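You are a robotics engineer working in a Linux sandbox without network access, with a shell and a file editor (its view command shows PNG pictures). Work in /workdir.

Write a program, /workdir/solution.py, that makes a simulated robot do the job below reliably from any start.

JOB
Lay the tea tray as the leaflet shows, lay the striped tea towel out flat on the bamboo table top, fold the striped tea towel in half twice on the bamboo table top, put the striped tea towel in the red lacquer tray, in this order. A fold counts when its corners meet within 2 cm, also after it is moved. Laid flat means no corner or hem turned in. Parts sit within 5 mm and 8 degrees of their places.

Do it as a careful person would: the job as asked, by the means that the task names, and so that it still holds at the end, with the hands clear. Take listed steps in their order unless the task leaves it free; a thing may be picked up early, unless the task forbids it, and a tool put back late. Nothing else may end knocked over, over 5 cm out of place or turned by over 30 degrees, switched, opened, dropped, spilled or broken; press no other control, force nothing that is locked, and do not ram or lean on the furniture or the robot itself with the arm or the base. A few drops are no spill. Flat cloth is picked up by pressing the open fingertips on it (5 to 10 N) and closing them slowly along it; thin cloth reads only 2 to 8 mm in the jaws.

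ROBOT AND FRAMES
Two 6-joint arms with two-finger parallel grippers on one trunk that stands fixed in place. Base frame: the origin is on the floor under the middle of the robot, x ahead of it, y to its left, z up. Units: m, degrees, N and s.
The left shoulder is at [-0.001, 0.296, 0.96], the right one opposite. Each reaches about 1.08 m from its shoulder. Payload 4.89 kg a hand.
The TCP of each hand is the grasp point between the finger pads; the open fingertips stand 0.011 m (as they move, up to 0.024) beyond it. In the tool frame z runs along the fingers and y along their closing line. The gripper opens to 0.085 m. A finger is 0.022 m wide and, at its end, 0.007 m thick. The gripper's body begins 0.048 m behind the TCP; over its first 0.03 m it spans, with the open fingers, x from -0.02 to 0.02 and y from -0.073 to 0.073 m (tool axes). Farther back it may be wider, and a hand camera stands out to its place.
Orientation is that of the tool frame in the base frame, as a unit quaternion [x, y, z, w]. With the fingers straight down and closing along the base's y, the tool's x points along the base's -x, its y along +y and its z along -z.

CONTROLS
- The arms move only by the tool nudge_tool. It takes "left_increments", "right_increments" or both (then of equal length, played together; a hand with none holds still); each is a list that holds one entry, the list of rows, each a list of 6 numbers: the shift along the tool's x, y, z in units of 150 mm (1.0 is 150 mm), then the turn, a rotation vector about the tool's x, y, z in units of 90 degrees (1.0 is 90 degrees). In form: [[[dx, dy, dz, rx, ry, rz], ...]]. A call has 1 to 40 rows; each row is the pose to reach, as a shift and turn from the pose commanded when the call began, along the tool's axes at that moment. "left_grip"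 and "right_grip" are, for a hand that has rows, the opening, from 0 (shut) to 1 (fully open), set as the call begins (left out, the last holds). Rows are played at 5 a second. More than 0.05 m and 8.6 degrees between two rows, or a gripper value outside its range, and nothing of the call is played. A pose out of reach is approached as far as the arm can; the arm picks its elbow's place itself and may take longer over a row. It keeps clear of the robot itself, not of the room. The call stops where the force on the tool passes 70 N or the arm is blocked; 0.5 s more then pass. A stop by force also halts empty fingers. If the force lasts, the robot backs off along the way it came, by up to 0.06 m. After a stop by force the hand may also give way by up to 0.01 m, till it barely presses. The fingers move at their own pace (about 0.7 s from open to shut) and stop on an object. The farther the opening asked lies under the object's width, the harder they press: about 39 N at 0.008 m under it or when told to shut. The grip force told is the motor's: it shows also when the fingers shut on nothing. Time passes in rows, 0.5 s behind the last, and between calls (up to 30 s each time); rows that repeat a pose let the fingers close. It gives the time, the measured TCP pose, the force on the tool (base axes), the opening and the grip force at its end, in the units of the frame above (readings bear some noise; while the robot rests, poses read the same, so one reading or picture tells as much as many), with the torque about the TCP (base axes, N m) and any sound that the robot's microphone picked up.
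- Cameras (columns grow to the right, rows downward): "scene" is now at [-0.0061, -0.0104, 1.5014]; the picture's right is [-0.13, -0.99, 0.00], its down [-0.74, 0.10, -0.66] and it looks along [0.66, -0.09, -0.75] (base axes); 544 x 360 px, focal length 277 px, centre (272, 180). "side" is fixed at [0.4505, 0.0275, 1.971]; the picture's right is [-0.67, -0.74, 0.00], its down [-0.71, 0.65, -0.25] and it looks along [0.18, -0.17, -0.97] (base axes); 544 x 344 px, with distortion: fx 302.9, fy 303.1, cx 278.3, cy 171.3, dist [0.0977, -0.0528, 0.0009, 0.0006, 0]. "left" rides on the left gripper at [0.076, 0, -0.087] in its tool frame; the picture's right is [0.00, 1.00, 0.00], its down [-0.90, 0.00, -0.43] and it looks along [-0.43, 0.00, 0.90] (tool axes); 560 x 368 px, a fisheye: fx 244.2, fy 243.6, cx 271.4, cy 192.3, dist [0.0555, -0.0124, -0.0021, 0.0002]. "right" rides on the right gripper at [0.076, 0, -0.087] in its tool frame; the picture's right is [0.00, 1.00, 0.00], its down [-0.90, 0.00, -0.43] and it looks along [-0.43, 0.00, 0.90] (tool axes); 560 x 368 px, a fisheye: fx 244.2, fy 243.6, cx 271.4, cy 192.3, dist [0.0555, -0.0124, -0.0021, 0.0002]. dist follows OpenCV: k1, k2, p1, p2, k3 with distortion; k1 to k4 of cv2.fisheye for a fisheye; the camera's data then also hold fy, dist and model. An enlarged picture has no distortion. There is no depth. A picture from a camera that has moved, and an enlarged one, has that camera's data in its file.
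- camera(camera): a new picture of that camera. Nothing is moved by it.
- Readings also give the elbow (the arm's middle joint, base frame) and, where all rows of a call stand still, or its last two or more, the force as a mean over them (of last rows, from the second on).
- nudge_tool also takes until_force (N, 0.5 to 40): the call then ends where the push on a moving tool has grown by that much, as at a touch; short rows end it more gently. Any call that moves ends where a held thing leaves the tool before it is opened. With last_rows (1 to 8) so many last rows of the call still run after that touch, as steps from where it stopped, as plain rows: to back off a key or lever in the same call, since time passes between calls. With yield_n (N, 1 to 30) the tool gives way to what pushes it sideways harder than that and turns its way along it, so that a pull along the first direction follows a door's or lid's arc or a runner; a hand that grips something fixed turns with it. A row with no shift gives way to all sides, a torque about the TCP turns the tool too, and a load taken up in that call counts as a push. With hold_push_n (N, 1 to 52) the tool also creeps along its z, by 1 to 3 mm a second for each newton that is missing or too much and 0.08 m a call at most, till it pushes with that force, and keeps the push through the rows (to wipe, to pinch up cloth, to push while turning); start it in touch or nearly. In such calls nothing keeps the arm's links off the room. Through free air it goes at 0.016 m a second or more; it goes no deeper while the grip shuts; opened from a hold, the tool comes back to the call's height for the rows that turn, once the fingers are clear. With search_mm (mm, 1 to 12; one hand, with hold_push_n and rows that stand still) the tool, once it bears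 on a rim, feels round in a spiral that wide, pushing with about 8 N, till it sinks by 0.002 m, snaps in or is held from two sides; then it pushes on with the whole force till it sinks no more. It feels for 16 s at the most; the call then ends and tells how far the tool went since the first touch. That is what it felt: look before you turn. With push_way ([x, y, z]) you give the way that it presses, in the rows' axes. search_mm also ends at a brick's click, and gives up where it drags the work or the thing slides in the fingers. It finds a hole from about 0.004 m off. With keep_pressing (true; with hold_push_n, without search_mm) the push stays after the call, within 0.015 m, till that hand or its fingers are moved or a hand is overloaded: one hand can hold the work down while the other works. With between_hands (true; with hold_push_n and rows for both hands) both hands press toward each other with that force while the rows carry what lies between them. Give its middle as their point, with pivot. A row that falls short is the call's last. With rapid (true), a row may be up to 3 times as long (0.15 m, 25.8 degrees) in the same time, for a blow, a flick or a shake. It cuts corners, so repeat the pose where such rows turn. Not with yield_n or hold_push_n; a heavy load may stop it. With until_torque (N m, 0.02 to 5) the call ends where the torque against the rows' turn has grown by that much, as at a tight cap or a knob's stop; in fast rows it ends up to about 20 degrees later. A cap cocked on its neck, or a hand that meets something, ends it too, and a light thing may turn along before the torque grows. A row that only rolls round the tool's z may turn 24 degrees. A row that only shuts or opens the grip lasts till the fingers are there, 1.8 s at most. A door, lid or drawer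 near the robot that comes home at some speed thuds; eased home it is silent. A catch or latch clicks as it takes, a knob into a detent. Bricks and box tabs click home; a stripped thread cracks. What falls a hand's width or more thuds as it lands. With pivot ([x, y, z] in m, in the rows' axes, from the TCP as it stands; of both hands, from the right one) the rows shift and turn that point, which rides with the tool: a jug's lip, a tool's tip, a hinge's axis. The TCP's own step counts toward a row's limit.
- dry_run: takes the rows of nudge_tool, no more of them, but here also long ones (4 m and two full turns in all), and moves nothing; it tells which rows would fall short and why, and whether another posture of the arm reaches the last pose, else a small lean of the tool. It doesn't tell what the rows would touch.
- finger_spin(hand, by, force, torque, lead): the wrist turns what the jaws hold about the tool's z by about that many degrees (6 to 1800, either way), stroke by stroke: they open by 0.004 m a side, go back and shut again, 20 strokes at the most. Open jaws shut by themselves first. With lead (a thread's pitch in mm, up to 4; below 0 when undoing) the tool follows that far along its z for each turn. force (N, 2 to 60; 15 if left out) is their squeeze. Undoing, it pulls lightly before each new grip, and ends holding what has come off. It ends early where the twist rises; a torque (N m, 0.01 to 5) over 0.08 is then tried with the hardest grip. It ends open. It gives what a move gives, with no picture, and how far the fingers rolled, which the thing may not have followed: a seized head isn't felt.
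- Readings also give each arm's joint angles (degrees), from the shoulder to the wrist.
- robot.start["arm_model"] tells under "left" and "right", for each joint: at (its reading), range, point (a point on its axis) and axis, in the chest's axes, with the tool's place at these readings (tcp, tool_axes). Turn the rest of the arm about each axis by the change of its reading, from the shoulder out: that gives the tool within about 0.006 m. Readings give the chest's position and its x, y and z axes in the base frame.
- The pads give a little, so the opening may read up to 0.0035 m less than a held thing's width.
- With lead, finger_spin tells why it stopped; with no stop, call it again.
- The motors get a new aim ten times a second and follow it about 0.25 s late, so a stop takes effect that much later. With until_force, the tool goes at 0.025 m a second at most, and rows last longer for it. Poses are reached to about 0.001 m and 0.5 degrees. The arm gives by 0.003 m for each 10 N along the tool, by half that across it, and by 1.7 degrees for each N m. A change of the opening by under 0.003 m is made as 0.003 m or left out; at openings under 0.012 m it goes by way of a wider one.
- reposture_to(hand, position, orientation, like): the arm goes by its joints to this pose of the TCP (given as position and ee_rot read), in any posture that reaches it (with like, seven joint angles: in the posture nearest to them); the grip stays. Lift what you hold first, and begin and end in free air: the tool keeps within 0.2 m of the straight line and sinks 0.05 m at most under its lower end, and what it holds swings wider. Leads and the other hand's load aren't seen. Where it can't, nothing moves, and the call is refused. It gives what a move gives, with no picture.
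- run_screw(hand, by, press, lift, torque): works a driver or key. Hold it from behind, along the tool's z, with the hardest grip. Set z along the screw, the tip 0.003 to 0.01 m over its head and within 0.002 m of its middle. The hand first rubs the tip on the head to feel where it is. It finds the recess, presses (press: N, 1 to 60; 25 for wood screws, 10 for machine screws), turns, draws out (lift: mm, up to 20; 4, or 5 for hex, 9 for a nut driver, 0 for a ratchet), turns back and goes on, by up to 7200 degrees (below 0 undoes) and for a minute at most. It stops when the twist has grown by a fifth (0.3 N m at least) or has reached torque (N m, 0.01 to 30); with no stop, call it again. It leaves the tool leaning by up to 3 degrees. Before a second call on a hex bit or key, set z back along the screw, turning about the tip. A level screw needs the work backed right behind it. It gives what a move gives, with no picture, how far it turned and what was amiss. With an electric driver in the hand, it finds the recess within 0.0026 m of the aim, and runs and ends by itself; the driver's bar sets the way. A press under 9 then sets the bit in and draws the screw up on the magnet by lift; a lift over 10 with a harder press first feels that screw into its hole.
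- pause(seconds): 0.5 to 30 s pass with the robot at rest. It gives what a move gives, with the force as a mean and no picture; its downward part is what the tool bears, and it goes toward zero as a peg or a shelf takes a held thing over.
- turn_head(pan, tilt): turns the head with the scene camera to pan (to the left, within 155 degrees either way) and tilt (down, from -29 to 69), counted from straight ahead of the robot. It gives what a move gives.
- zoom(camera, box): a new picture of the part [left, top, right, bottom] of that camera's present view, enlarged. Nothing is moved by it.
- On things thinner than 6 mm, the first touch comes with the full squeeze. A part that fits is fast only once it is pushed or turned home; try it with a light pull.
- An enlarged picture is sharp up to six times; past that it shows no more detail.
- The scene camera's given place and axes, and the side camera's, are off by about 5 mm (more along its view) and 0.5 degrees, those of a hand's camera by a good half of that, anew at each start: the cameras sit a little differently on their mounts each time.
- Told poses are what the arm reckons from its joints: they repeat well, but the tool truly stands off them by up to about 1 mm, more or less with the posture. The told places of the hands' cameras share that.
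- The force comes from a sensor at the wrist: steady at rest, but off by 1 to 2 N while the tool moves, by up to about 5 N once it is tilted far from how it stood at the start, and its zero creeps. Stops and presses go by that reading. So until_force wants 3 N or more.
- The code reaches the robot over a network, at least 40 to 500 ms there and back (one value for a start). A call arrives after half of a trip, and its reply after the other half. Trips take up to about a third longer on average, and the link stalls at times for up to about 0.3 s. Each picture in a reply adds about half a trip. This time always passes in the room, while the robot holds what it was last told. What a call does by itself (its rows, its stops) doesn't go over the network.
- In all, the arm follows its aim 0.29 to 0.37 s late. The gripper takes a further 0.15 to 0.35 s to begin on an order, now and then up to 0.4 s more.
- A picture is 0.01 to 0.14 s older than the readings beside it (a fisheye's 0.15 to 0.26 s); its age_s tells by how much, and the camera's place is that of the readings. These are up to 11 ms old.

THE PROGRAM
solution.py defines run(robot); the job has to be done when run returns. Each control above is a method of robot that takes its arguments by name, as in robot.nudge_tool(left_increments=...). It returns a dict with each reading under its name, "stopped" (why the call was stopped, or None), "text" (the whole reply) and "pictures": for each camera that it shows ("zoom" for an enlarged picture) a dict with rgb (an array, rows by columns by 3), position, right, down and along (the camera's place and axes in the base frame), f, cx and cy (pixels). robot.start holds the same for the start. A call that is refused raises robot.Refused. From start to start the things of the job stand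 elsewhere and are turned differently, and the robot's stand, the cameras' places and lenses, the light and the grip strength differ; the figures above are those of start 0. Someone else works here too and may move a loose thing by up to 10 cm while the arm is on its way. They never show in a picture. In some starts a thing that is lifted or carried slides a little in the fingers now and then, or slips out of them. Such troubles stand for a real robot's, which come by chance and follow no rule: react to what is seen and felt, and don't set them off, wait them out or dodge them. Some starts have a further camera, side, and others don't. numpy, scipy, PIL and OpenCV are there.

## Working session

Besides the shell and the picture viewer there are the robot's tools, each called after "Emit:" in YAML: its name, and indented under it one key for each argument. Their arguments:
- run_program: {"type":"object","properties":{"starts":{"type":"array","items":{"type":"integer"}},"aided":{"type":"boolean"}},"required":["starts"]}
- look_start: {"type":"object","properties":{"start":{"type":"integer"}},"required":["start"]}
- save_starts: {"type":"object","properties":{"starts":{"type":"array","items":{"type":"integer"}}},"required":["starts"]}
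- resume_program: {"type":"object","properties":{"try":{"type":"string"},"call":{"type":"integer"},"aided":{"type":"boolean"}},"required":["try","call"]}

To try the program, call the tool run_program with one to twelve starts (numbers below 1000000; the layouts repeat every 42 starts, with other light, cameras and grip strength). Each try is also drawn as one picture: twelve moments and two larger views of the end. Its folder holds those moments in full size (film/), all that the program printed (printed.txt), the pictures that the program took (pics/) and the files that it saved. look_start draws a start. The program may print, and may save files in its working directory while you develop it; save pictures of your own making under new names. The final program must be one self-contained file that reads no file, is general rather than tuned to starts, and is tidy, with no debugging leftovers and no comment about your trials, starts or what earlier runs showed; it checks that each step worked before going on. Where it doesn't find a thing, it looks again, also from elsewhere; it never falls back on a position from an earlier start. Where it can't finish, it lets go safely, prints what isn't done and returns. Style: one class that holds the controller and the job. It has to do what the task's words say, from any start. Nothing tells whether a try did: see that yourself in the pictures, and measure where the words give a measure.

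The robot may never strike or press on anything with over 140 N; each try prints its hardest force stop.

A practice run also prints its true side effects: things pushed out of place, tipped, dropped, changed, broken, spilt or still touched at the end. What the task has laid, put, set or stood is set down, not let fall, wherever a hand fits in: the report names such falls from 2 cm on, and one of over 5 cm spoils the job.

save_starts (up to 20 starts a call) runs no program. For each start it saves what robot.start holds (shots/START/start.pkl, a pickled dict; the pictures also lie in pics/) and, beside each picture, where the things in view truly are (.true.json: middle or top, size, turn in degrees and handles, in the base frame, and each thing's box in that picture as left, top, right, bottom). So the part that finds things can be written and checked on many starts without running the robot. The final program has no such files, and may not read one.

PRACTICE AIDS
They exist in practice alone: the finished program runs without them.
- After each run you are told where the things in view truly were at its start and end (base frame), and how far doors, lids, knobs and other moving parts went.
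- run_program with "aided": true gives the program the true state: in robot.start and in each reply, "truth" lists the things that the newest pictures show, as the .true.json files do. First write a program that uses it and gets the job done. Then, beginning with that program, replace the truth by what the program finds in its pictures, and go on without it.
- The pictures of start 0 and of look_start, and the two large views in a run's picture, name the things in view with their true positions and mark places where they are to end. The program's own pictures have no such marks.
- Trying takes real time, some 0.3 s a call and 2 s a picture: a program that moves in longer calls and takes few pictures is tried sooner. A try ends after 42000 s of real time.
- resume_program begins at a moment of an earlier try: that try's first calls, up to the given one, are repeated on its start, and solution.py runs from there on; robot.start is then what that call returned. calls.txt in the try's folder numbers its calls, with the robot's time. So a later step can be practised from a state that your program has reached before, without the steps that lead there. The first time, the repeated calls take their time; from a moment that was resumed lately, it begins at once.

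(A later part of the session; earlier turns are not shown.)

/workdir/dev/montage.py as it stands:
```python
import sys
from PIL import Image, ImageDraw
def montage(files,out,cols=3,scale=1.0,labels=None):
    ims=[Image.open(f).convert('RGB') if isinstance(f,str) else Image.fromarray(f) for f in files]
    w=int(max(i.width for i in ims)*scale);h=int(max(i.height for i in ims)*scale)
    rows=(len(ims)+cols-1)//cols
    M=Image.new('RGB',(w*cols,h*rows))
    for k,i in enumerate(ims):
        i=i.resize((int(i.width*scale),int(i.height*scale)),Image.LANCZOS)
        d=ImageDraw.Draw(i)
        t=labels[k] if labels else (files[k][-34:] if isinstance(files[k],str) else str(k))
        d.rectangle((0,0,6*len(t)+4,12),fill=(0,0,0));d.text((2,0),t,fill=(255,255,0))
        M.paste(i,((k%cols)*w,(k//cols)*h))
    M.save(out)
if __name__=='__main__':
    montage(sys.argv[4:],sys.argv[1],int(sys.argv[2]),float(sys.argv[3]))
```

```bash
cd /workdir; tail -42 runs/065_start91/log.txt | cut -c1-260; cat dev/t50.py; cat dev/lk2.py
```

```text
[246|564s|1170] CHECKPOINT 246 
[250|575s|1184]    push 9 [9.8]
[252|582s|1219] STOP stopped in row 12 (left hand): the held thing left the tool; the commanded pose is now the measured one
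[256|591s|1225] TOWEL check1 [[20, 583, 1], [25, 583, 3], [320, 573, 8], [315, 575, 1]] 0.5 0.764 [0.0848, 0.0848]
[256|591s|1225] SHEET True ([282.0, 178.0, 305.0, 174.0], 0.0064, [0.0, 1.0, 6.0, 7.0]) area 0.988
[256|591s|1225] CHECKPOINT 256 
[260|601s|1236]    push 9 [9.8]
[266|614s|1256] TOWEL check1 [[-19, 580, -13], [-16, 580, -7], [276, 571, 7], [272, 573, 1]] 0.5 0.749 [0.0848, 0.0848]
[266|614s|1256] SHEET True ([282.0, 176.0, 294.0, 174.0], 0.0137, [5.0, 2.0, 4.0, 6.0]) area 0.964
[266|614s|1256] CHECKPOINT 266 
[276|633s|1296] TOWEL faces [[-19, 572, 20], [-16, 575, 25], [276, 571, 7], [272, 573, 1]] 0.5 0.765 [0.0024, 0.0024]
[276|633s|1296]    tips [[-12.0, 561.0, 6.0], [-13.0, 430.0, 5.0]] [[-1.0, -7.6, 1.7], [0.8, 7.6, 1.7]]
[278|640s|1331] TOWEL carry [[276, 562, 24], [266, 567, 28], [278, 571, 8], [272, 573, 1]] 0.26 0.771 [0.0024, 0.0027]
[283|654s|1358] TOWEL check2 [[275, 592, 11], [274, 595, 7], [277, 594, 6], [272, 595, 1]] 0.26 0.754 [0.0196, 0.0848]
[283|654s|1358] SHEET True ([148.0, 178.0, 150.0, 180.0], 0.0013, [2.0, 3.0, 1.0, 2.0]) area 1.024
[283|654s|1358] CHECKPOINT 283 
[286|661s|1363] TOWEL close [[275, 592, 11], [274, 595, 7], [277, 594, 6], [272, 595, 1]] 0.26 0.754 [0.0848, 0.0848]
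[289|668s|1374]    push 9 [9.7]
[291|676s|1414] STOP stopped in row 12 (left hand): the held thing left the tool; the commanded pose is now the measured one
[295|684s|1421] TOWEL check2 [[77, 522, 10], [75, 522, 7], [76, 525, 6], [75, 520, 1]] 0.26 0.755 [0.0848, 0.0848]
[295|684s|1421] SHEET True ([179.0, 148.0, 178.0, 152.0], 0.0011, [1.0, 2.0, 2.0, 3.0]) area 1.029
[295|684s|1421] CHECKPOINT 295 
[299|695s|1437]    push 9 [7.4]
[301|701s|1468] STOP stopped in row 12 (left hand): the held thing left the tool; the commanded pose is now the measured one
[305|709s|1475] TOWEL check2 [[-21, 531, -2], [-21, 533, -6], [-20, 535, -8], [-12, 528, -18]] 0.26 0.754 [0.0848, 0.0848]
[305|709s|1475] SHEET True ([170.0, 148.0, 166.0, 151.0], 0.0019, [2.0, 3.0, 2.0, 2.0]) area 0.966
[305|709s|1475] CHECKPOINT 305 
[307|712s|1477] find_red_tray [] -> [[0.6636, 0.1929], 9.4623]
[317|731s|1539] TOWEL faces [[-17, 527, 27], [-16, 527, 25], [-15, 530, 24], [-4, 517, 4]] 0.24 0.767 [0.0041, 0.0848]
[317|731s|1539]    tips [[-6.0, 516.0, 6.0], [48.0, 192.0, 259.0]] [[-2.5, -0.5, 1.4], [-0.1, 0.3, -0.1]]
[320|742s|1612] TOWEL carry [[278, 869, 38], [281, 868, 36], [284, 867, 36], [274, 855, 14]] 0.25 0.778 [0.0041, 0.0848]
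[321|742s|1614] TOWEL laid [[278, 869, 38], [281, 868, 36], [284, 867, 36], [274, 855, 14]] 0.25 0.778 [0.0041, 0.0848]
[321|742s|1614]    tips [[271.0, 856.0, 16.0], [49.0, 192.0, 259.0]] [[-1.0, -1.2, -1.1], [0.0, 0.3, 0.3]]
[326|754s|1641] TOWEL check2 [[283, 877, 28], [286, 877, 27], [289, 877, 26], [281, 868, 5]] 0.26 0.768 [0.0219, 0.0848]
[326|754s|1641] SHEET True ([147.0, 181.0, 151.0, 177.0], 0.0013, [3.0, 2.0, 3.0, 5.0]) area 1.026
[326|754s|1641] CHECKPOINT 326 
[326|754s|1641] settle_in_tray [] -> None
[326|754s|1641] put_in_tray [[[0.5698000192642212, -0.18000000715255737], [0.7171000242233276, -0.17069999873638153], [0.7060999870300293, 0.006800000090152025], [0.5565000176429749, -0.0005000000237487257]]] -> None
[332|765s|1651] inspect_tray [[0.7302, -0.4357, 89.0611]] -> None
[332|765s|1651] lay_tea_tray [] -> None
[333|768s|1653] END
[335|771s|1655] TOWEL close [[283, 877, 28], [286, 877, 27], [289, 877, 26], [281, 868, 5]] 0.26 0.768 [0.0852, 0.0848]
# close-ups of the corner stack with true corners
exec(open('/workdir/dev/util.py').read())
ims=[];names=[]
for d in sorted(sum((glob.glob('/workdir/runs/'+a+'_start*') for a in sys.argv[2:]),[])):
    for f in sorted(glob.glob(d+'/look*.pkl')):
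        p=pickle.load(open(f,'rb'))
        if p['tag']!='close': continue
        p=lookpic(f)
        if 'striped tea towel' not in p['truth']: continue
        C=np.array(p['truth']['striped tea towel'][0]['own_corners'])
        if C[:,2].min()<.7: continue
        im=p['rgb'].copy()
        for c in C: cv2.circle(im,tuple(project(p,c).round().astype(int).tolist()),4,(255,0,255),-1)
        ims.append(cv2.resize(im,(420,420),interpolation=cv2.INTER_AREA)); names.append(d.split('/')[-1]+f[-8:-4]+' %.0f'%(1000*norm(C[:,None]-C).max()))
montage(ims,'/workdir/view/m.jpg',int(sys.argv[1]),1,names)
# usage: lk2.py cols width run:lo-hi ...
exec(open('/workdir/dev/util.py').read())
a=sys.argv; w=int(a[2]); L=[]
for spec in a[3:]:
    r,g=spec.split(':'); lo,hi=map(int,(g.split('-')*2)[:2])
    L+=[lookpic(f) for f in sorted(glob.glob(f'/workdir/runs/{r.replace("_","_start")}/look*.pkl')) if lo<=int(f.split('look')[-1][:-4])<=hi]
im=lambda p:cv2.resize(p['rgb'],(w,w*p['rgb'].shape[0]//p['rgb'].shape[1]),interpolation=cv2.INTER_AREA)
montage([im(p) for p in L],'view/m.jpg',int(a[1]),1,[p['file'].split('start')[-1][:-4].replace('look','')+' '+p['tag'] for p in L])
```

```bash
cd /workdir; python3 dev/lk2.py 3 520 065_91:305-335; cp view/m.jpg view/m1.jpg; python3 dev/t50.py 5 065; cp view/m.jpg view/m2.jpg
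```

```text
(no output)
```

View /workdir/view/m1.jpg

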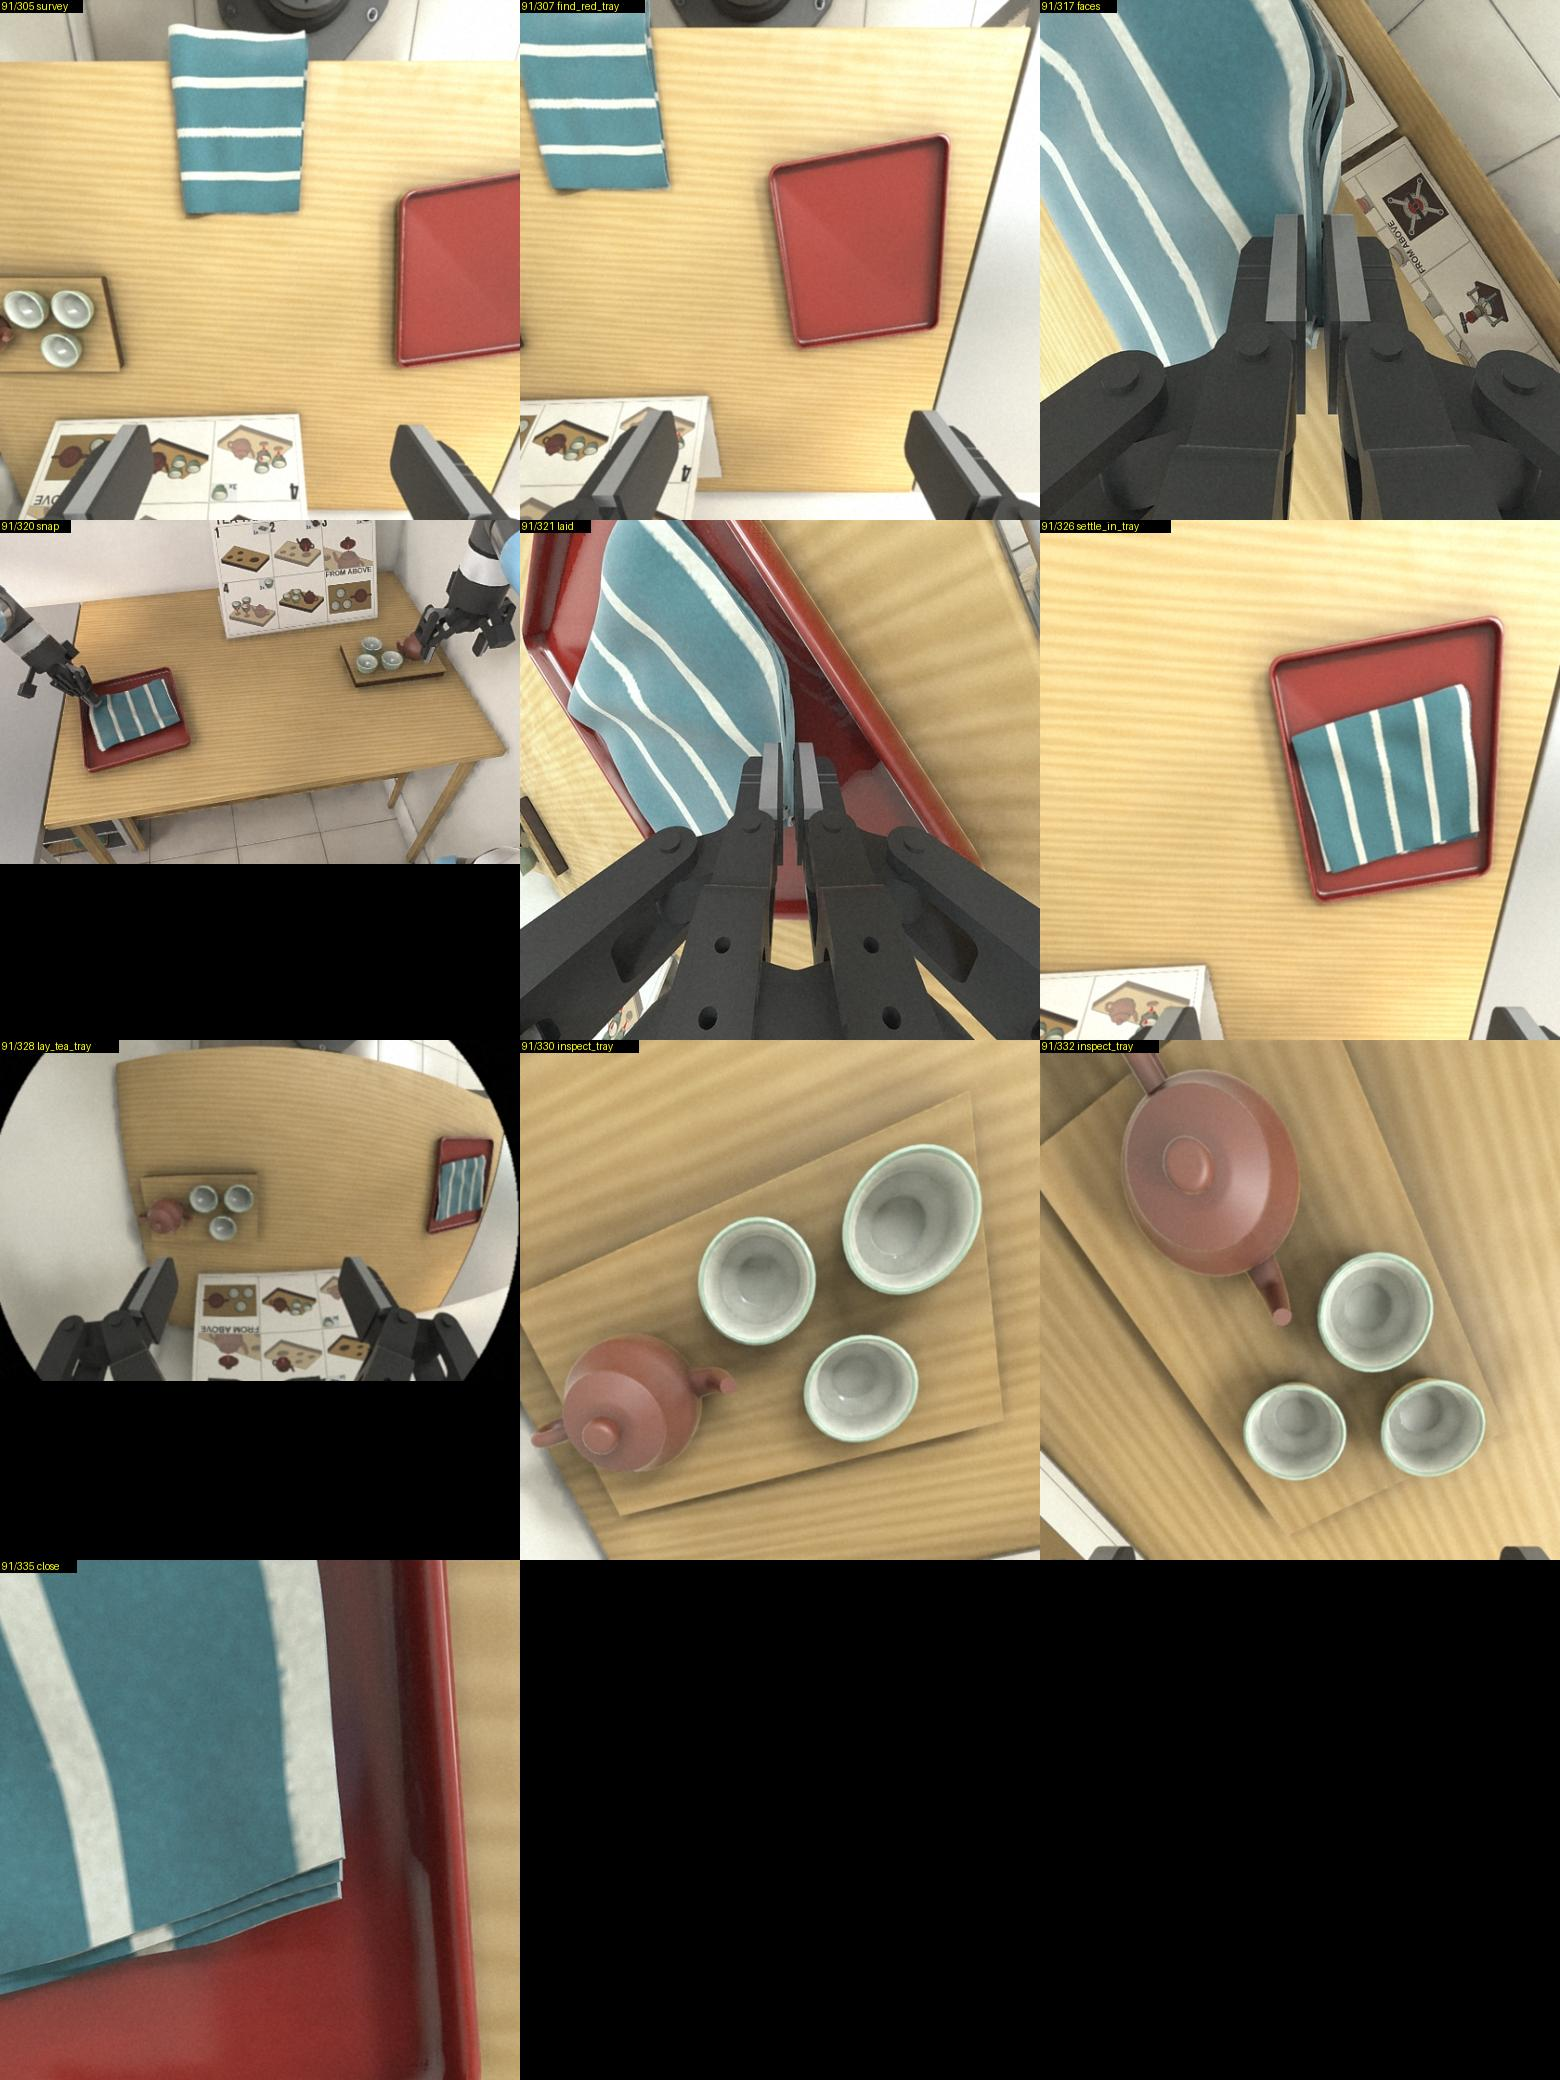

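View /workdir/view/m2.jpg

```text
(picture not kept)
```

```bash
cd /workdir; cat dev/t63.py; cat dev/f9.py; cat dev/f8.py; cat dev/debug.py | head -70; cat dev/util.py
```

```text
# fold 1: pinch centre against the middle stripe, and the outcome
exec(open('/workdir/dev/util.py').read())
import re,ast
def stripe_off(p,spot,way):
    across=vec(way[1],-way[0],0); across*=np.sign(across[0]); t=np.arange(-.02,.02,.0003)
    pts=vec(spot[:2],TABLE+.002)+t[:,None,None]*across+np.linspace(-.008,.008,9)[:,None]*vec(way,0)
    tone,_=sample(p,pts); r=tone[...,0].mean(1); w=np.clip(r-(r.min()+r.max())/2,0,None)
    return 1000*(w@t)/w.sum()
for pat in sys.argv[1:]:
  for d in sorted(glob.glob(f'/workdir/runs/{pat}_start*')):
    L=open(d+'/log.txt').read().split('\n'); last=None
    for i,l in enumerate(L):
        m=re.match(r'\[(\d+)\|.*\] TOWEL check0 (\[\[.*\]\])',l)
        if m: last=int(m[1]),np.array(ast.literal_eval(m[2])); pin=None
        m=re.match(r'\[(\d+)\|.*\] pinch (\{.*\}) .*(\[[^\]]*\])$',l)
        if m: pin=ast.literal_eval(m[2]),m[3],'retry' in l
        m=re.match(r'\[(\d+)\|.*\] TOWEL check1 (\[\[.*\]\])',l)
        if m and last and pin:
            C=np.array(ast.literal_eval(m[2])); p=lookpic(d+f'/look{last[0]:03d}.pkl'); T=np.array(p['truth']['striped tea towel'][0]['own_corners'])
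            q={h:np.array(v) for h,v in pin[0].items()}; t={h:v[:3]+fingertip(CREASE)*axes(v)[:,2] for h,v in q.items()}; way=unit((t['left']-t['right'])[:2])
            o=np.argsort(T[:,0]); near,far=o[:2],o[2:]; near=near[np.argsort(-T[near,1])]; far=far[np.argsort(-T[far,1])]
            e=(C[near]-C[far])[:,:2]; mid=(T[near]+T[far])/2
            print(d.split('/')[-1].replace('start',''),last[0],'stripe-pinch',['%.1f'%stripe_off(p,t[h],way) for h in HANDS],'mid-pinch',['%.1f'%(1000*(mid[k,0]-t[h][0])) for k,h in enumerate(HANDS)],'lean',[q[h][4:].round().astype(int).tolist() for h in HANDS],pin[1].replace('0.00',''),'R' if pin[2] else '','top-bottom',e.tolist()); last=None
# how the towel shifts in scoops
exec(open('/workdir/dev/util.py').read())
def tip(n,h): return np.array(n[h+'_position'])+fingertip(n[h+'_gripper_width'])*Rotation.from_quat(n[h+'_ee_rot']).as_matrix()[:,2]
r=lambda v:str(np.round(1000*v).astype(int).tolist()).replace(', ',' ')
A=[];B=[]
for pat in sys.argv[1:]:
  for d in sorted(glob.glob(f'/workdir/runs/{pat}_start*')):
    fs=sorted(glob.glob(d+'/look*.pkl')); P=[pickle.load(open(f,'rb')) for f in fs]
    st=sorted(glob.glob(d+'/state*.pkl'))
    if not st: continue
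    s=pickle.load(open(st[0],'rb')); O=vec(s['front'],s['wall'],TABLE)
    T=lambda p:np.array(p['truth']['striped tea towel'][0]['own_corners'])-O
    for i in range(2,len(P)-1):
        if P[i]['tag']=='faces' and P[i-1]['tag']!='faces':
            j=max(k for k in range(i) if P[k]['tag']=='survey'); a,b=T(P[j]),T(P[i]); n=P[i]['now']; t=tip(n,'left')-O
            name=d.split('/')[-1].replace('start','')+'@'+fs[i][-7:-4]
            if P[i+1]['tag']=='faces':
                top=np.argsort(a[:,0])[:2]
                A.append(f"{name} jut {r(a[top][:,0].mean())} z {r(a[top][:,2])} moved {r((b-a)[top].mean(0)[:2])} aim {r((a[top].mean(0)-t)[1])} depth {r((b[top].mean(0)-t)[1:])} w {[round(1e4*n[h+'_gripper_width']) for h in HANDS]}")
            else: B.append(f"{name} jut {r(a[:,0].mean())} low {r(a[:,2].min())} top {r(P[j]['truth']['striped tea towel'][0]['top_z']-TABLE+0*a[0,0])} moved {r((b-a).mean(0)[:2])} aim {r((a.mean(0)-t)[:2])} depth {r(b.mean(0)-t)} w {round(1e4*n['left_gripper_width'])}")
print('\n'.join(A)); print(); print('\n'.join(B))
# fold-2 outcomes: packet size, corner spread, grip
exec(open('/workdir/dev/util.py').read())
import re
def tip(n,h): return np.array(n[h+'_position'])+fingertip(n[h+'_gripper_width'])*Rotation.from_quat(n[h+'_ee_rot']).as_matrix()[:,2]
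for pat in sys.argv[1:]:
  for d in sorted(glob.glob(f'/workdir/runs/{pat}_start*')):
    fs=sorted(glob.glob(d+'/look*.pkl')); P=[pickle.load(open(f,'rb')) for f in fs]
    st=sorted(glob.glob(d+'/state*.pkl'))
    if not st: continue
    s=pickle.load(open(st[0],'rb')); O=vec(s['front'],s['wall'],TABLE); log=open(d+'/log.txt').read()
    for i in range(len(P)-3):
        if [p['tag'] for p in P[i:i+4]]==['faces','faces','snap','survey']:
            a,b=P[i+1]['now'],P[i+2]['now']; C=[np.array(p['truth']['striped tea towel'][0]['own_corners'])-O for p in (P[i-1],P[i+1],P[i+2],P[i+3])]
            top=np.argsort(C[0][:,0])[:2]; bot=np.argsort(C[0][:,0])[2:]; r=lambda v:str(np.round(1000*v).astype(int).tolist()).replace(', ',' ')
            n=int(fs[i+3][-7:-4]); m=re.search(r'\[%d\|[^\]]*\] SHEET (\w+) \(\[([^\]]*)\]'%n,log)
            print(d.split('/')[-1].replace('start',''),n,'F%.2f'%s['front'],m and (m[1][0],m[2].replace('.0','').replace(',','')),'Fy',[round(q[h+'_force'][1]) for q in (a,b) for h in HANDS],'w',[round(1e4*a[h+'_gripper_width']) for h in HANDS],'span',r(np.array([tip(q,'left')[1]-tip(q,'right')[1] for q in (a,b)])),'hand-hem',r(tip(a,'left')[0]-O[0]-C[1][top,0]),'laid',r(C[2][top,:2].mean(0)-C[2][bot,:2].mean(0)),'end',r(C[3][top,:2].mean(0)-C[3][bot,:2].mean(0)),'base',r((C[3][bot]-C[0][bot]).mean(0)[:2]),'q%.0f'%(1000*norm(C[3][:,None]-C[3]).max()))


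import time, pickle, traceback
np.set_printoptions(precision=4, suppress=True, linewidth=200)
class Dev(TeaJob):
    def __init__(s, robot):
        s.t0 = time.time(); s.n = 0; s.truth = {}; s.tag = ''
        s.note(robot.start)
        super().__init__(robot)
    def note(s, r):
        names = {t['name'] for t in r.get('truth', [])}
        for n in names: s.truth[n] = [t for t in r['truth'] if t['name'] == n]
    def call(s, name, **kw):
        r = super().call(name, **kw); s.n += 1; s.note(r)
        if r.get('stopped') and 'as much as was asked' not in r['stopped']: s.log('STOP', r['stopped'])
        for k in r:
            if 'sound' in k or 'heard' in k or 'short' in k: s.log(k, r[k])
        return r
    def log(s, *a): print(f"[{s.n}|{s.now['time_s']:.0f}s|{time.time()-s.t0:.0f}]", *a)
    def look(s, hand, *a, **k): return s.keep(super().look(hand, *a, **k), hand)
    def look_ahead(self, at, radius):
        """An enlarged picture of a spot from the head's camera."""
        wide = self.first["pictures"]["scene"]
        size = np.array(wide["rgb"].shape[1::-1])
        half = wide["f"] * radius / norm(at - wide["position"])
        middle = np.clip(project(wide, at), half, size - half)
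        pic = self.call("zoom", camera="scene", box=[int(v) for v in vec(middle - half, middle + half)])["pictures"]["zoom"]
        ahead = [b for h in HANDS for b in self.arm_blocks(h) if ((b - pic["position"]) @ pic["along"]).min() > 0.02]
        pic["mask"] = unhidden(pic, ahead)
        pic["tone"] = (pic["rgb"].astype(np.float32) + 1) / wood_colour(pic["rgb"], pic["mask"])
        return self.keep(pic,'scene')

    def gap(s):
        B=[np.vstack([arm_balls(s.arm[h],s.joints(h)),np.c_[s.frame(h)[0]+hand_hull(s.opening(h))@s.frame(h)[1].T,np.zeros(len(hand_hull(0)))]]) for h in HANDS]
        return (norm(B[0][:,None,:3]-B[1][None,:,:3])-B[0][:,3:]-B[1][:,3]).min()
    def play(s, rows, grip=None, **o):
        r=super().play(rows,grip,**o)
        for h,p in rows.items():
            e=norm(s.at(h)[:3]-p[-1][:3])
            if e>.008 and not o: s.log('SHORT',h,brief(p[-1]),brief(s.at(h)),[(k,v) for k,v in s.now.items() if 'reach' in k],s.joints(h).round())
        if s.gap()<.015: s.log('GAP',s.gap())
        return r
    def cloth(s,tag):
        t=s.truth.get('striped tea towel')
        if t: s.log('TOWEL',tag,np.round((np.array(t[0]['own_corners'])-(s.front,s.wall,TABLE))*1000).astype(int).tolist(),t[0]['lies_open'],t[0]['top_z'],[s.opening(h) for h in HANDS])
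    def snap(s,tag,z=.82):
        old,s.tag=s.tag,'snap'; s.look_ahead(vec(s.front+.17,s.wall+.5,z),.36); s.tag=old; s.cloth(tag)
    def keep(s, pic, hand):
        d = {k: v for k, v in pic.items() if k not in ('tone','rgb','mask')}
        d.update(png=cv2.imencode('.png',np.dstack([pic['rgb'],pic['mask']]))[1], truth=dict(s.truth), hand=hand, tag=s.tag, now={k:v for k,v in s.now.items() if k not in('pictures','truth')})
        pickle.dump(d, open(f'look{s.n:03d}.pkl', 'wb'))
        return pic

def brief(v):
    if isinstance(v, dict): return 'pic' if 'rgb' in v else {k: brief(x) for k, x in v.items()}
    if isinstance(v, np.ndarray): return v.round(4).tolist() if v.size <= 12 else f'arr{v.shape}'
    if isinstance(v, (list, tuple)): return [brief(x) for x in v[:8]]
    if isinstance(v, (float, np.floating)): return round(float(v), 4)
    if isinstance(v, np.bool_): return bool(v)
    return v
def trace(*names):
    for name in names:
        def wrapit(name=name):
            f = getattr(TeaJob, name)
            def g(s, *a, **k):
                old, s.tag = s.tag, name
                r = f(s, *a, **k); s.tag = old
                s.log(name, brief(a), '->', brief(r)); return r
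            setattr(Dev, name, g)
        wrapit()
import glob, json, pickle, sys
sys.path.insert(0,'/workdir/dev')
from montage import montage
from PIL import Image
for f in sorted(glob.glob('/workdir/src/[0-3]*.py')): exec(compile(open(f).read(),f,'exec'))
np.set_printoptions(precision=4, suppress=True, linewidth=200)
def truth(i):
    T={}
    for f in glob.glob(f'/workdir/shots/{i}/pics/*.true.json'):
        for t in json.load(open(f))['things']: T[t['name'],tuple(t.get('centre',t.get('top')))]=t
    return list(T.values())
def prep(pic):
    pic['tone']=toned(pic['rgb'],pic['mask']); return pic
def startpic(i,h):
    st=pickle.load(open(f'/workdir/shots/{i}/start.pkl','rb')); pic=st['pictures'][h]
    pic['mask']=unhidden(pic,np.array(st[h+'_position'])+finger_blocks(st[h+'_gripper_width'])@Rotation.from_quat(st[h+'_ee_rot']).as_matrix().T) if h!='scene' else np.ones(pic['rgb'].shape[:2],np.uint8)
    return prep(pic)
def filepic(f):
    pic={k:(np.array(v) if isinstance(v,list) else v) for k,v in json.load(open(f.replace('.png','.json'))).items()}
    pic['rgb']=np.array(Image.open(f).convert('RGB')); pic['mask']=np.ones(pic['rgb'].shape[:2],np.uint8)
    return prep(pic)
def disp(tone,seen=None):
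    im=np.clip(tone*np.array([190,150,95]),0,255).astype(np.uint8)
    if seen is not None: im[~seen]=im[~seen]//2+np.array([60,0,60],np.uint8)
    return im
def flip(im): return np.ascontiguousarray(im[::-1,::-1])
def lookpic(f):
    p=pickle.load(open(f,'rb')); im=cv2.imdecode(p.pop('png'),cv2.IMREAD_UNCHANGED); p['rgb']=np.ascontiguousarray(im[...,:3]); p['mask']=np.ascontiguousarray(im[...,3]); p['file']=f
    return prep(p)
def looks(pat,tag=None):
    out=[]
    for f in sorted(glob.glob(f'/workdir/runs/{pat}/**/look*.pkl',recursive=True)):
        p=lookpic(f)
        if tag is None or p['tag']==tag: out.append(p)
    return out
def drawview(pic,view,marks=(),truthc=None):
    tone,seen=sample(pic,view['points']); im=np.ascontiguousarray(disp(tone,seen)); o=view['points'][0,0,:2]
    px=lambda p:tuple(np.round((np.asarray(p)[:2]-o)/VIEW_STEP).astype(int)[::-1].tolist())
    im[view['towel']&~grown(view['towel'],-1)]=(255,255,0)
    tips=find_tips(view)
    for t,d,f in tips: cv2.line(im,px(t),px(t+.026*d),(255,0,0) if f<1 else (0,0,255),1)
    for c in truthc if truthc is not None else []: cv2.circle(im,px(c),3,(255,0,255),1)
    for m in marks: cv2.circle(im,px(m),2,(0,255,0),-1)
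    im=flip(im)
    for t,d,f in tips:
        u=px(t); cv2.putText(im,'%.1f'%f,(im.shape[1]-u[0]+3,im.shape[0]-u[1]),0,.35,(0,0,0),1)
    return im
```

```bash
cd /workdir; python3 dev/f8.py 065 | cut -c1-250; python3 dev/f9.py 065 | cut -c1-200; python3 dev/t63.py 065 | cut -c1-220
```

```text
065_100 292 F0.43 ('T', '149 176 149 183') Fy [-5, 4, -6, 6] w [24, 48] span [133 129] hand-hem [5 0] laid [-11 -9] end [-6 0] base [0 13] q15
065_103 213 F0.48 ('T', '148 177 150 182') Fy [-4, 4, -4, 4] w [49, 24] span [132 125] hand-hem [2 -4] laid [-18 -7] end [-10 0] base [1 12] q19
065_107 202 F0.49 ('T', '133 185 144 178') Fy [-7, 12, -8, 12] w [25, 25] span [128 125] hand-hem [6 -4] laid [-14 -10] end [-6 6] base [2 21] q14
065_107 627 F0.49 ('T', '149 178 146 181') Fy [-7, 12, -7, 12] w [25, 25] span [130 126] hand-hem [5 5] laid [-10 -7] end [-3 0] base [7 7] q10
065_111 228 F0.43 ('T', '147 177 149 181') Fy [-10, 8, -8, 6] w [32, 25] span [131 126] hand-hem [5 -1] laid [-17 -7] end [-12 1] base [1 26] q21
065_112 228 F0.48 ('T', '147 179 148 179') Fy [-9, 7, -8, 7] w [24, 24] span [130 126] hand-hem [5 3] laid [-10 -8] end [-5 -1] base [2 25] q12
065_86 401 F0.44 ('T', '152 176 150 181') Fy [1, 2, -3, 5] w [25, 25] span [136 132] hand-hem [12 3] laid [-2 -9] end [3 1] base [-1 9] q13
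065_86 645 F0.44 ('T', '151 179 151 180') Fy [-5, 10, -4, 6] w [32, 36] span [132 132] hand-hem [11 8] laid [-1 -8] end [5 0] base [-1 21] q14
065_87 273 F0.39 ('T', '149 178 147 179') Fy [-3, 4, -6, 7] w [24, 24] span [135 130] hand-hem [12 3] laid [-3 -9] end [4 -5] base [0 5] q13
065_88 241 F0.44 ('T', '149 179 149 179') Fy [-7, 6, -7, 6] w [40, 25] span [131 126] hand-hem [6 0] laid [-5 -6] end [0 3] base [5 12] q7
065_91 283 F0.43 ('T', '148 178 150 180') Fy [-8, 8, -7, 7] w [24, 24] span [130 127] hand-hem [7 4] laid [-4 -7] end [0 -1] base [1 23] q11
065_93 288 F0.44 ('T', '146 184 152 182') Fy [-4, 3, -6, 6] w [24, 80] span [133 124] hand-hem [9 9] laid [8 -15] end [10 -12] base [-3 13] q23
065_95 285 F0.44 ('T', '150 183 150 177') Fy [-8, 5, -9, 6] w [24, 29] span [132 130] hand-hem [5 5] laid [-10 -3] end [-3 4] base [3 30] q11
065_96 202 F0.43 ('T', '148 176 150 182') Fy [-5, 5, -3, 5] w [24, 24] span [129 125] hand-hem [5 -1] laid [-11 -8] end [-4 -1] base [4 30] q8
065_100@284 jut -19 z [-3 -3] moved [4 -3] aim 18 depth [16 19] w [24, 48]
065_103@205 jut -15 z [2 0] moved [4 -5] aim 19 depth [14 15] w [49, 24]
065_107@194 jut -19 z [-1 0] moved [5 -8] aim 25 depth [17 21] w [25, 25]
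065_107@619 jut -21 z [-1 -2] moved [3 -7] aim 23 depth [17 20] w [25, 25]
065_111@220 jut -17 z [1 -1] moved [3 -6] aim 21 depth [15 18] w [32, 25]
065_112@220 jut -19 z [-1 -6] moved [2 -7] aim 21 depth [14 17] w [24, 24]
065_86@393 jut -23 z [-1 16] moved [4 -1] aim 17 depth [16 20] w [25, 25]
065_86@637 jut -23 z [-9 4] moved [2 -6] aim 20 depth [15 18] w [32, 36]
065_87@265 jut -20 z [-4 -3] moved [1 -7] aim 16 depth [10 13] w [24, 24]
065_88@233 jut -20 z [1 3] moved [4 -5] aim 21 depth [16 19] w [40, 25]
065_91@275 jut -18 z [-13 -7] moved [0 -7] aim 19 depth [13 16] w [24, 24]
065_93@280 jut -18 z [7 -9] moved [-4 -11] aim 20 depth [9 12] w [24, 80]
065_95@277 jut -22 z [-8 12] moved [5 -6] aim 22 depth [17 20] w [24, 29]
065_96@194 jut -19 z [-5 3] moved [5 -7] aim 23 depth [17 19] w [24, 24]

065_100@336 jut -23 low -18 top 14 moved [2 -6] aim [-17 14] depth [-15 8 18] w 45
065_103@257 jut -23 low -13 top 17 moved [5 -5] aim [-17 14] depth [-12 9 18] w 43
065_107@236 jut -19 low -8 top 22 moved [8 -3] aim [-13 26] depth [-5 23 24] w 73
065_107@661 jut -24 low -8 top 16 moved [7 -5] aim [-18 20] depth [-10 16 21] w 39
065_111@272 jut -23 low -17 top 19 moved [3 -4] aim [-17 12] depth [-14 8 18] w 40
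065_112@262 jut -21 low -17 top 14 moved [2 -2] aim [-15 15] depth [-13 13 23] w 40
065_86@445 jut -25 low -15 top 16 moved [5 -5] aim [-20 18] depth [-15 12 22] w 43
065_86@679 jut -24 low -14 top 16 moved [1 -29] aim [-17 16] depth [-17 -13 -18] w 0
065_87@307 jut -24 low -15 top 20 moved [2 -5] aim [-15 14] depth [-13 8 16] w 43
065_88@275 jut -22 low -11 top 14 moved [5 -7] aim [-17 19] depth [-12 12 20] w 40
065_91@317 jut -19 low -18 top 14 moved [6 -6] aim [-12 15] depth [-7 9 14] w 41
065_93@322 jut -19 low -11 top 21 moved [5 -5] aim [-13 17] depth [-8 12 17] w 44
065_95@319 jut -22 low -6 top 14 moved [6 -6] aim [-17 19] depth [-11 13 19] w 44
065_96@246 jut -22 low -8 top 16 moved [5 -4] aim [-16 16] depth [-11 12 19] w 40
065_100 240 stripe-pinch ['-4.9', '-5.6'] mid-pinch ['1.5', '1.1'] lean [[0, 0], [0, 0]] [24, 24]  top-bottom [[4, -7], [3, -5]]
065_103 161 stripe-pinch ['-4.6', '-4.4'] mid-pinch ['-0.2', '1.0'] lean [[0, 0], [0, 0]] [24, 24]  top-bottom [[1, -9], [2, -7]]
065_107 150 stripe-pinch ['-5.1', '-3.8'] mid-pinch ['-0.8', '0.8'] lean [[0, 0], [0, 0]] [2, 25]  top-bottom [[1, -10], [2, -9]]
065_107 575 stripe-pinch ['-4.8', '-3.7'] mid-pinch ['2.5', '-1.0'] lean [[0, 0], [0, 0]] [2, 25]  top-bottom [[7, -6], [0, -2]]
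065_111 176 stripe-pinch ['-3.7', '-4.1'] mid-pinch ['2.4', '2.1'] lean [[0, 0], [0, 0]] [25, 25]  top-bottom [[4, -10], [2, -8]]
065_112 176 stripe-pinch ['-3.9', '-4.7'] mid-pinch ['-1.3', '-0.8'] lean [[0, 0], [0, 0]] [28, 24]  top-bottom [[4, -8], [1, -3]]
065_86 349 stripe-pinch ['2.1', '1.9'] mid-pinch ['-4.1', '-3.4'] lean [[0, 0], [0, 0]] [25, 25]  top-bottom [[0, 7], [8, 9]]
065_86 593 stripe-pinch ['-6.1', '-6.4'] mid-pinch ['-5.2', '-3.5'] lean [[0, 0], [0, 0]] [29, 22]  top-bottom [[1, 0], [4, 5]]
065_86 775 stripe-pinch ['2.5', '2.1'] mid-pinch ['-4.8', '-2.6'] lean [[0, 0], [0, 0]] [29, 25]  top-bottom [[1, 17], [-16, 28]]
065_87 221 stripe-pinch ['-5.1', '-5.0'] mid-pinch ['-2.3', '-1.7'] lean [[0, 0], [0, 0]] [24, 24]  top-bottom [[0, -10], [1, -9]]
065_88 189 stripe-pinch ['-5.6', '-1.7'] mid-pinch ['-1.1', '-0.7'] lean [[0, 0], [0, 0]] [36, 21]  top-bottom [[3, 4], [1, 8]]
065_91 231 stripe-pinch ['-5.0', '-4.1'] mid-pinch ['-1.2', '0.9'] lean [[0, 0], [0, 0]] [24, 2]  top-bottom [[1, 4], [0, 5]]
065_93 236 stripe-pinch ['2.0', '5.5'] mid-pinch ['-2.3', '-0.3'] lean [[0, 0], [0, 0]] [44, 28]  top-bottom [[3, 5], [0, 4]]
065_95 233 stripe-pinch ['3.8', '3.1'] mid-pinch ['-1.8', '-2.2'] lean [[0, 0], [0, 0]] [24, 24]  top-bottom [[4, 2], [0, 4]]
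065_96 150 stripe-pinch ['0.8', '3.4'] mid-pinch ['-0.9', '0.5'] lean [[0, 0], [0, 0]] [24, 24]  top-bottom [[4, 7], [1, 7]]
```

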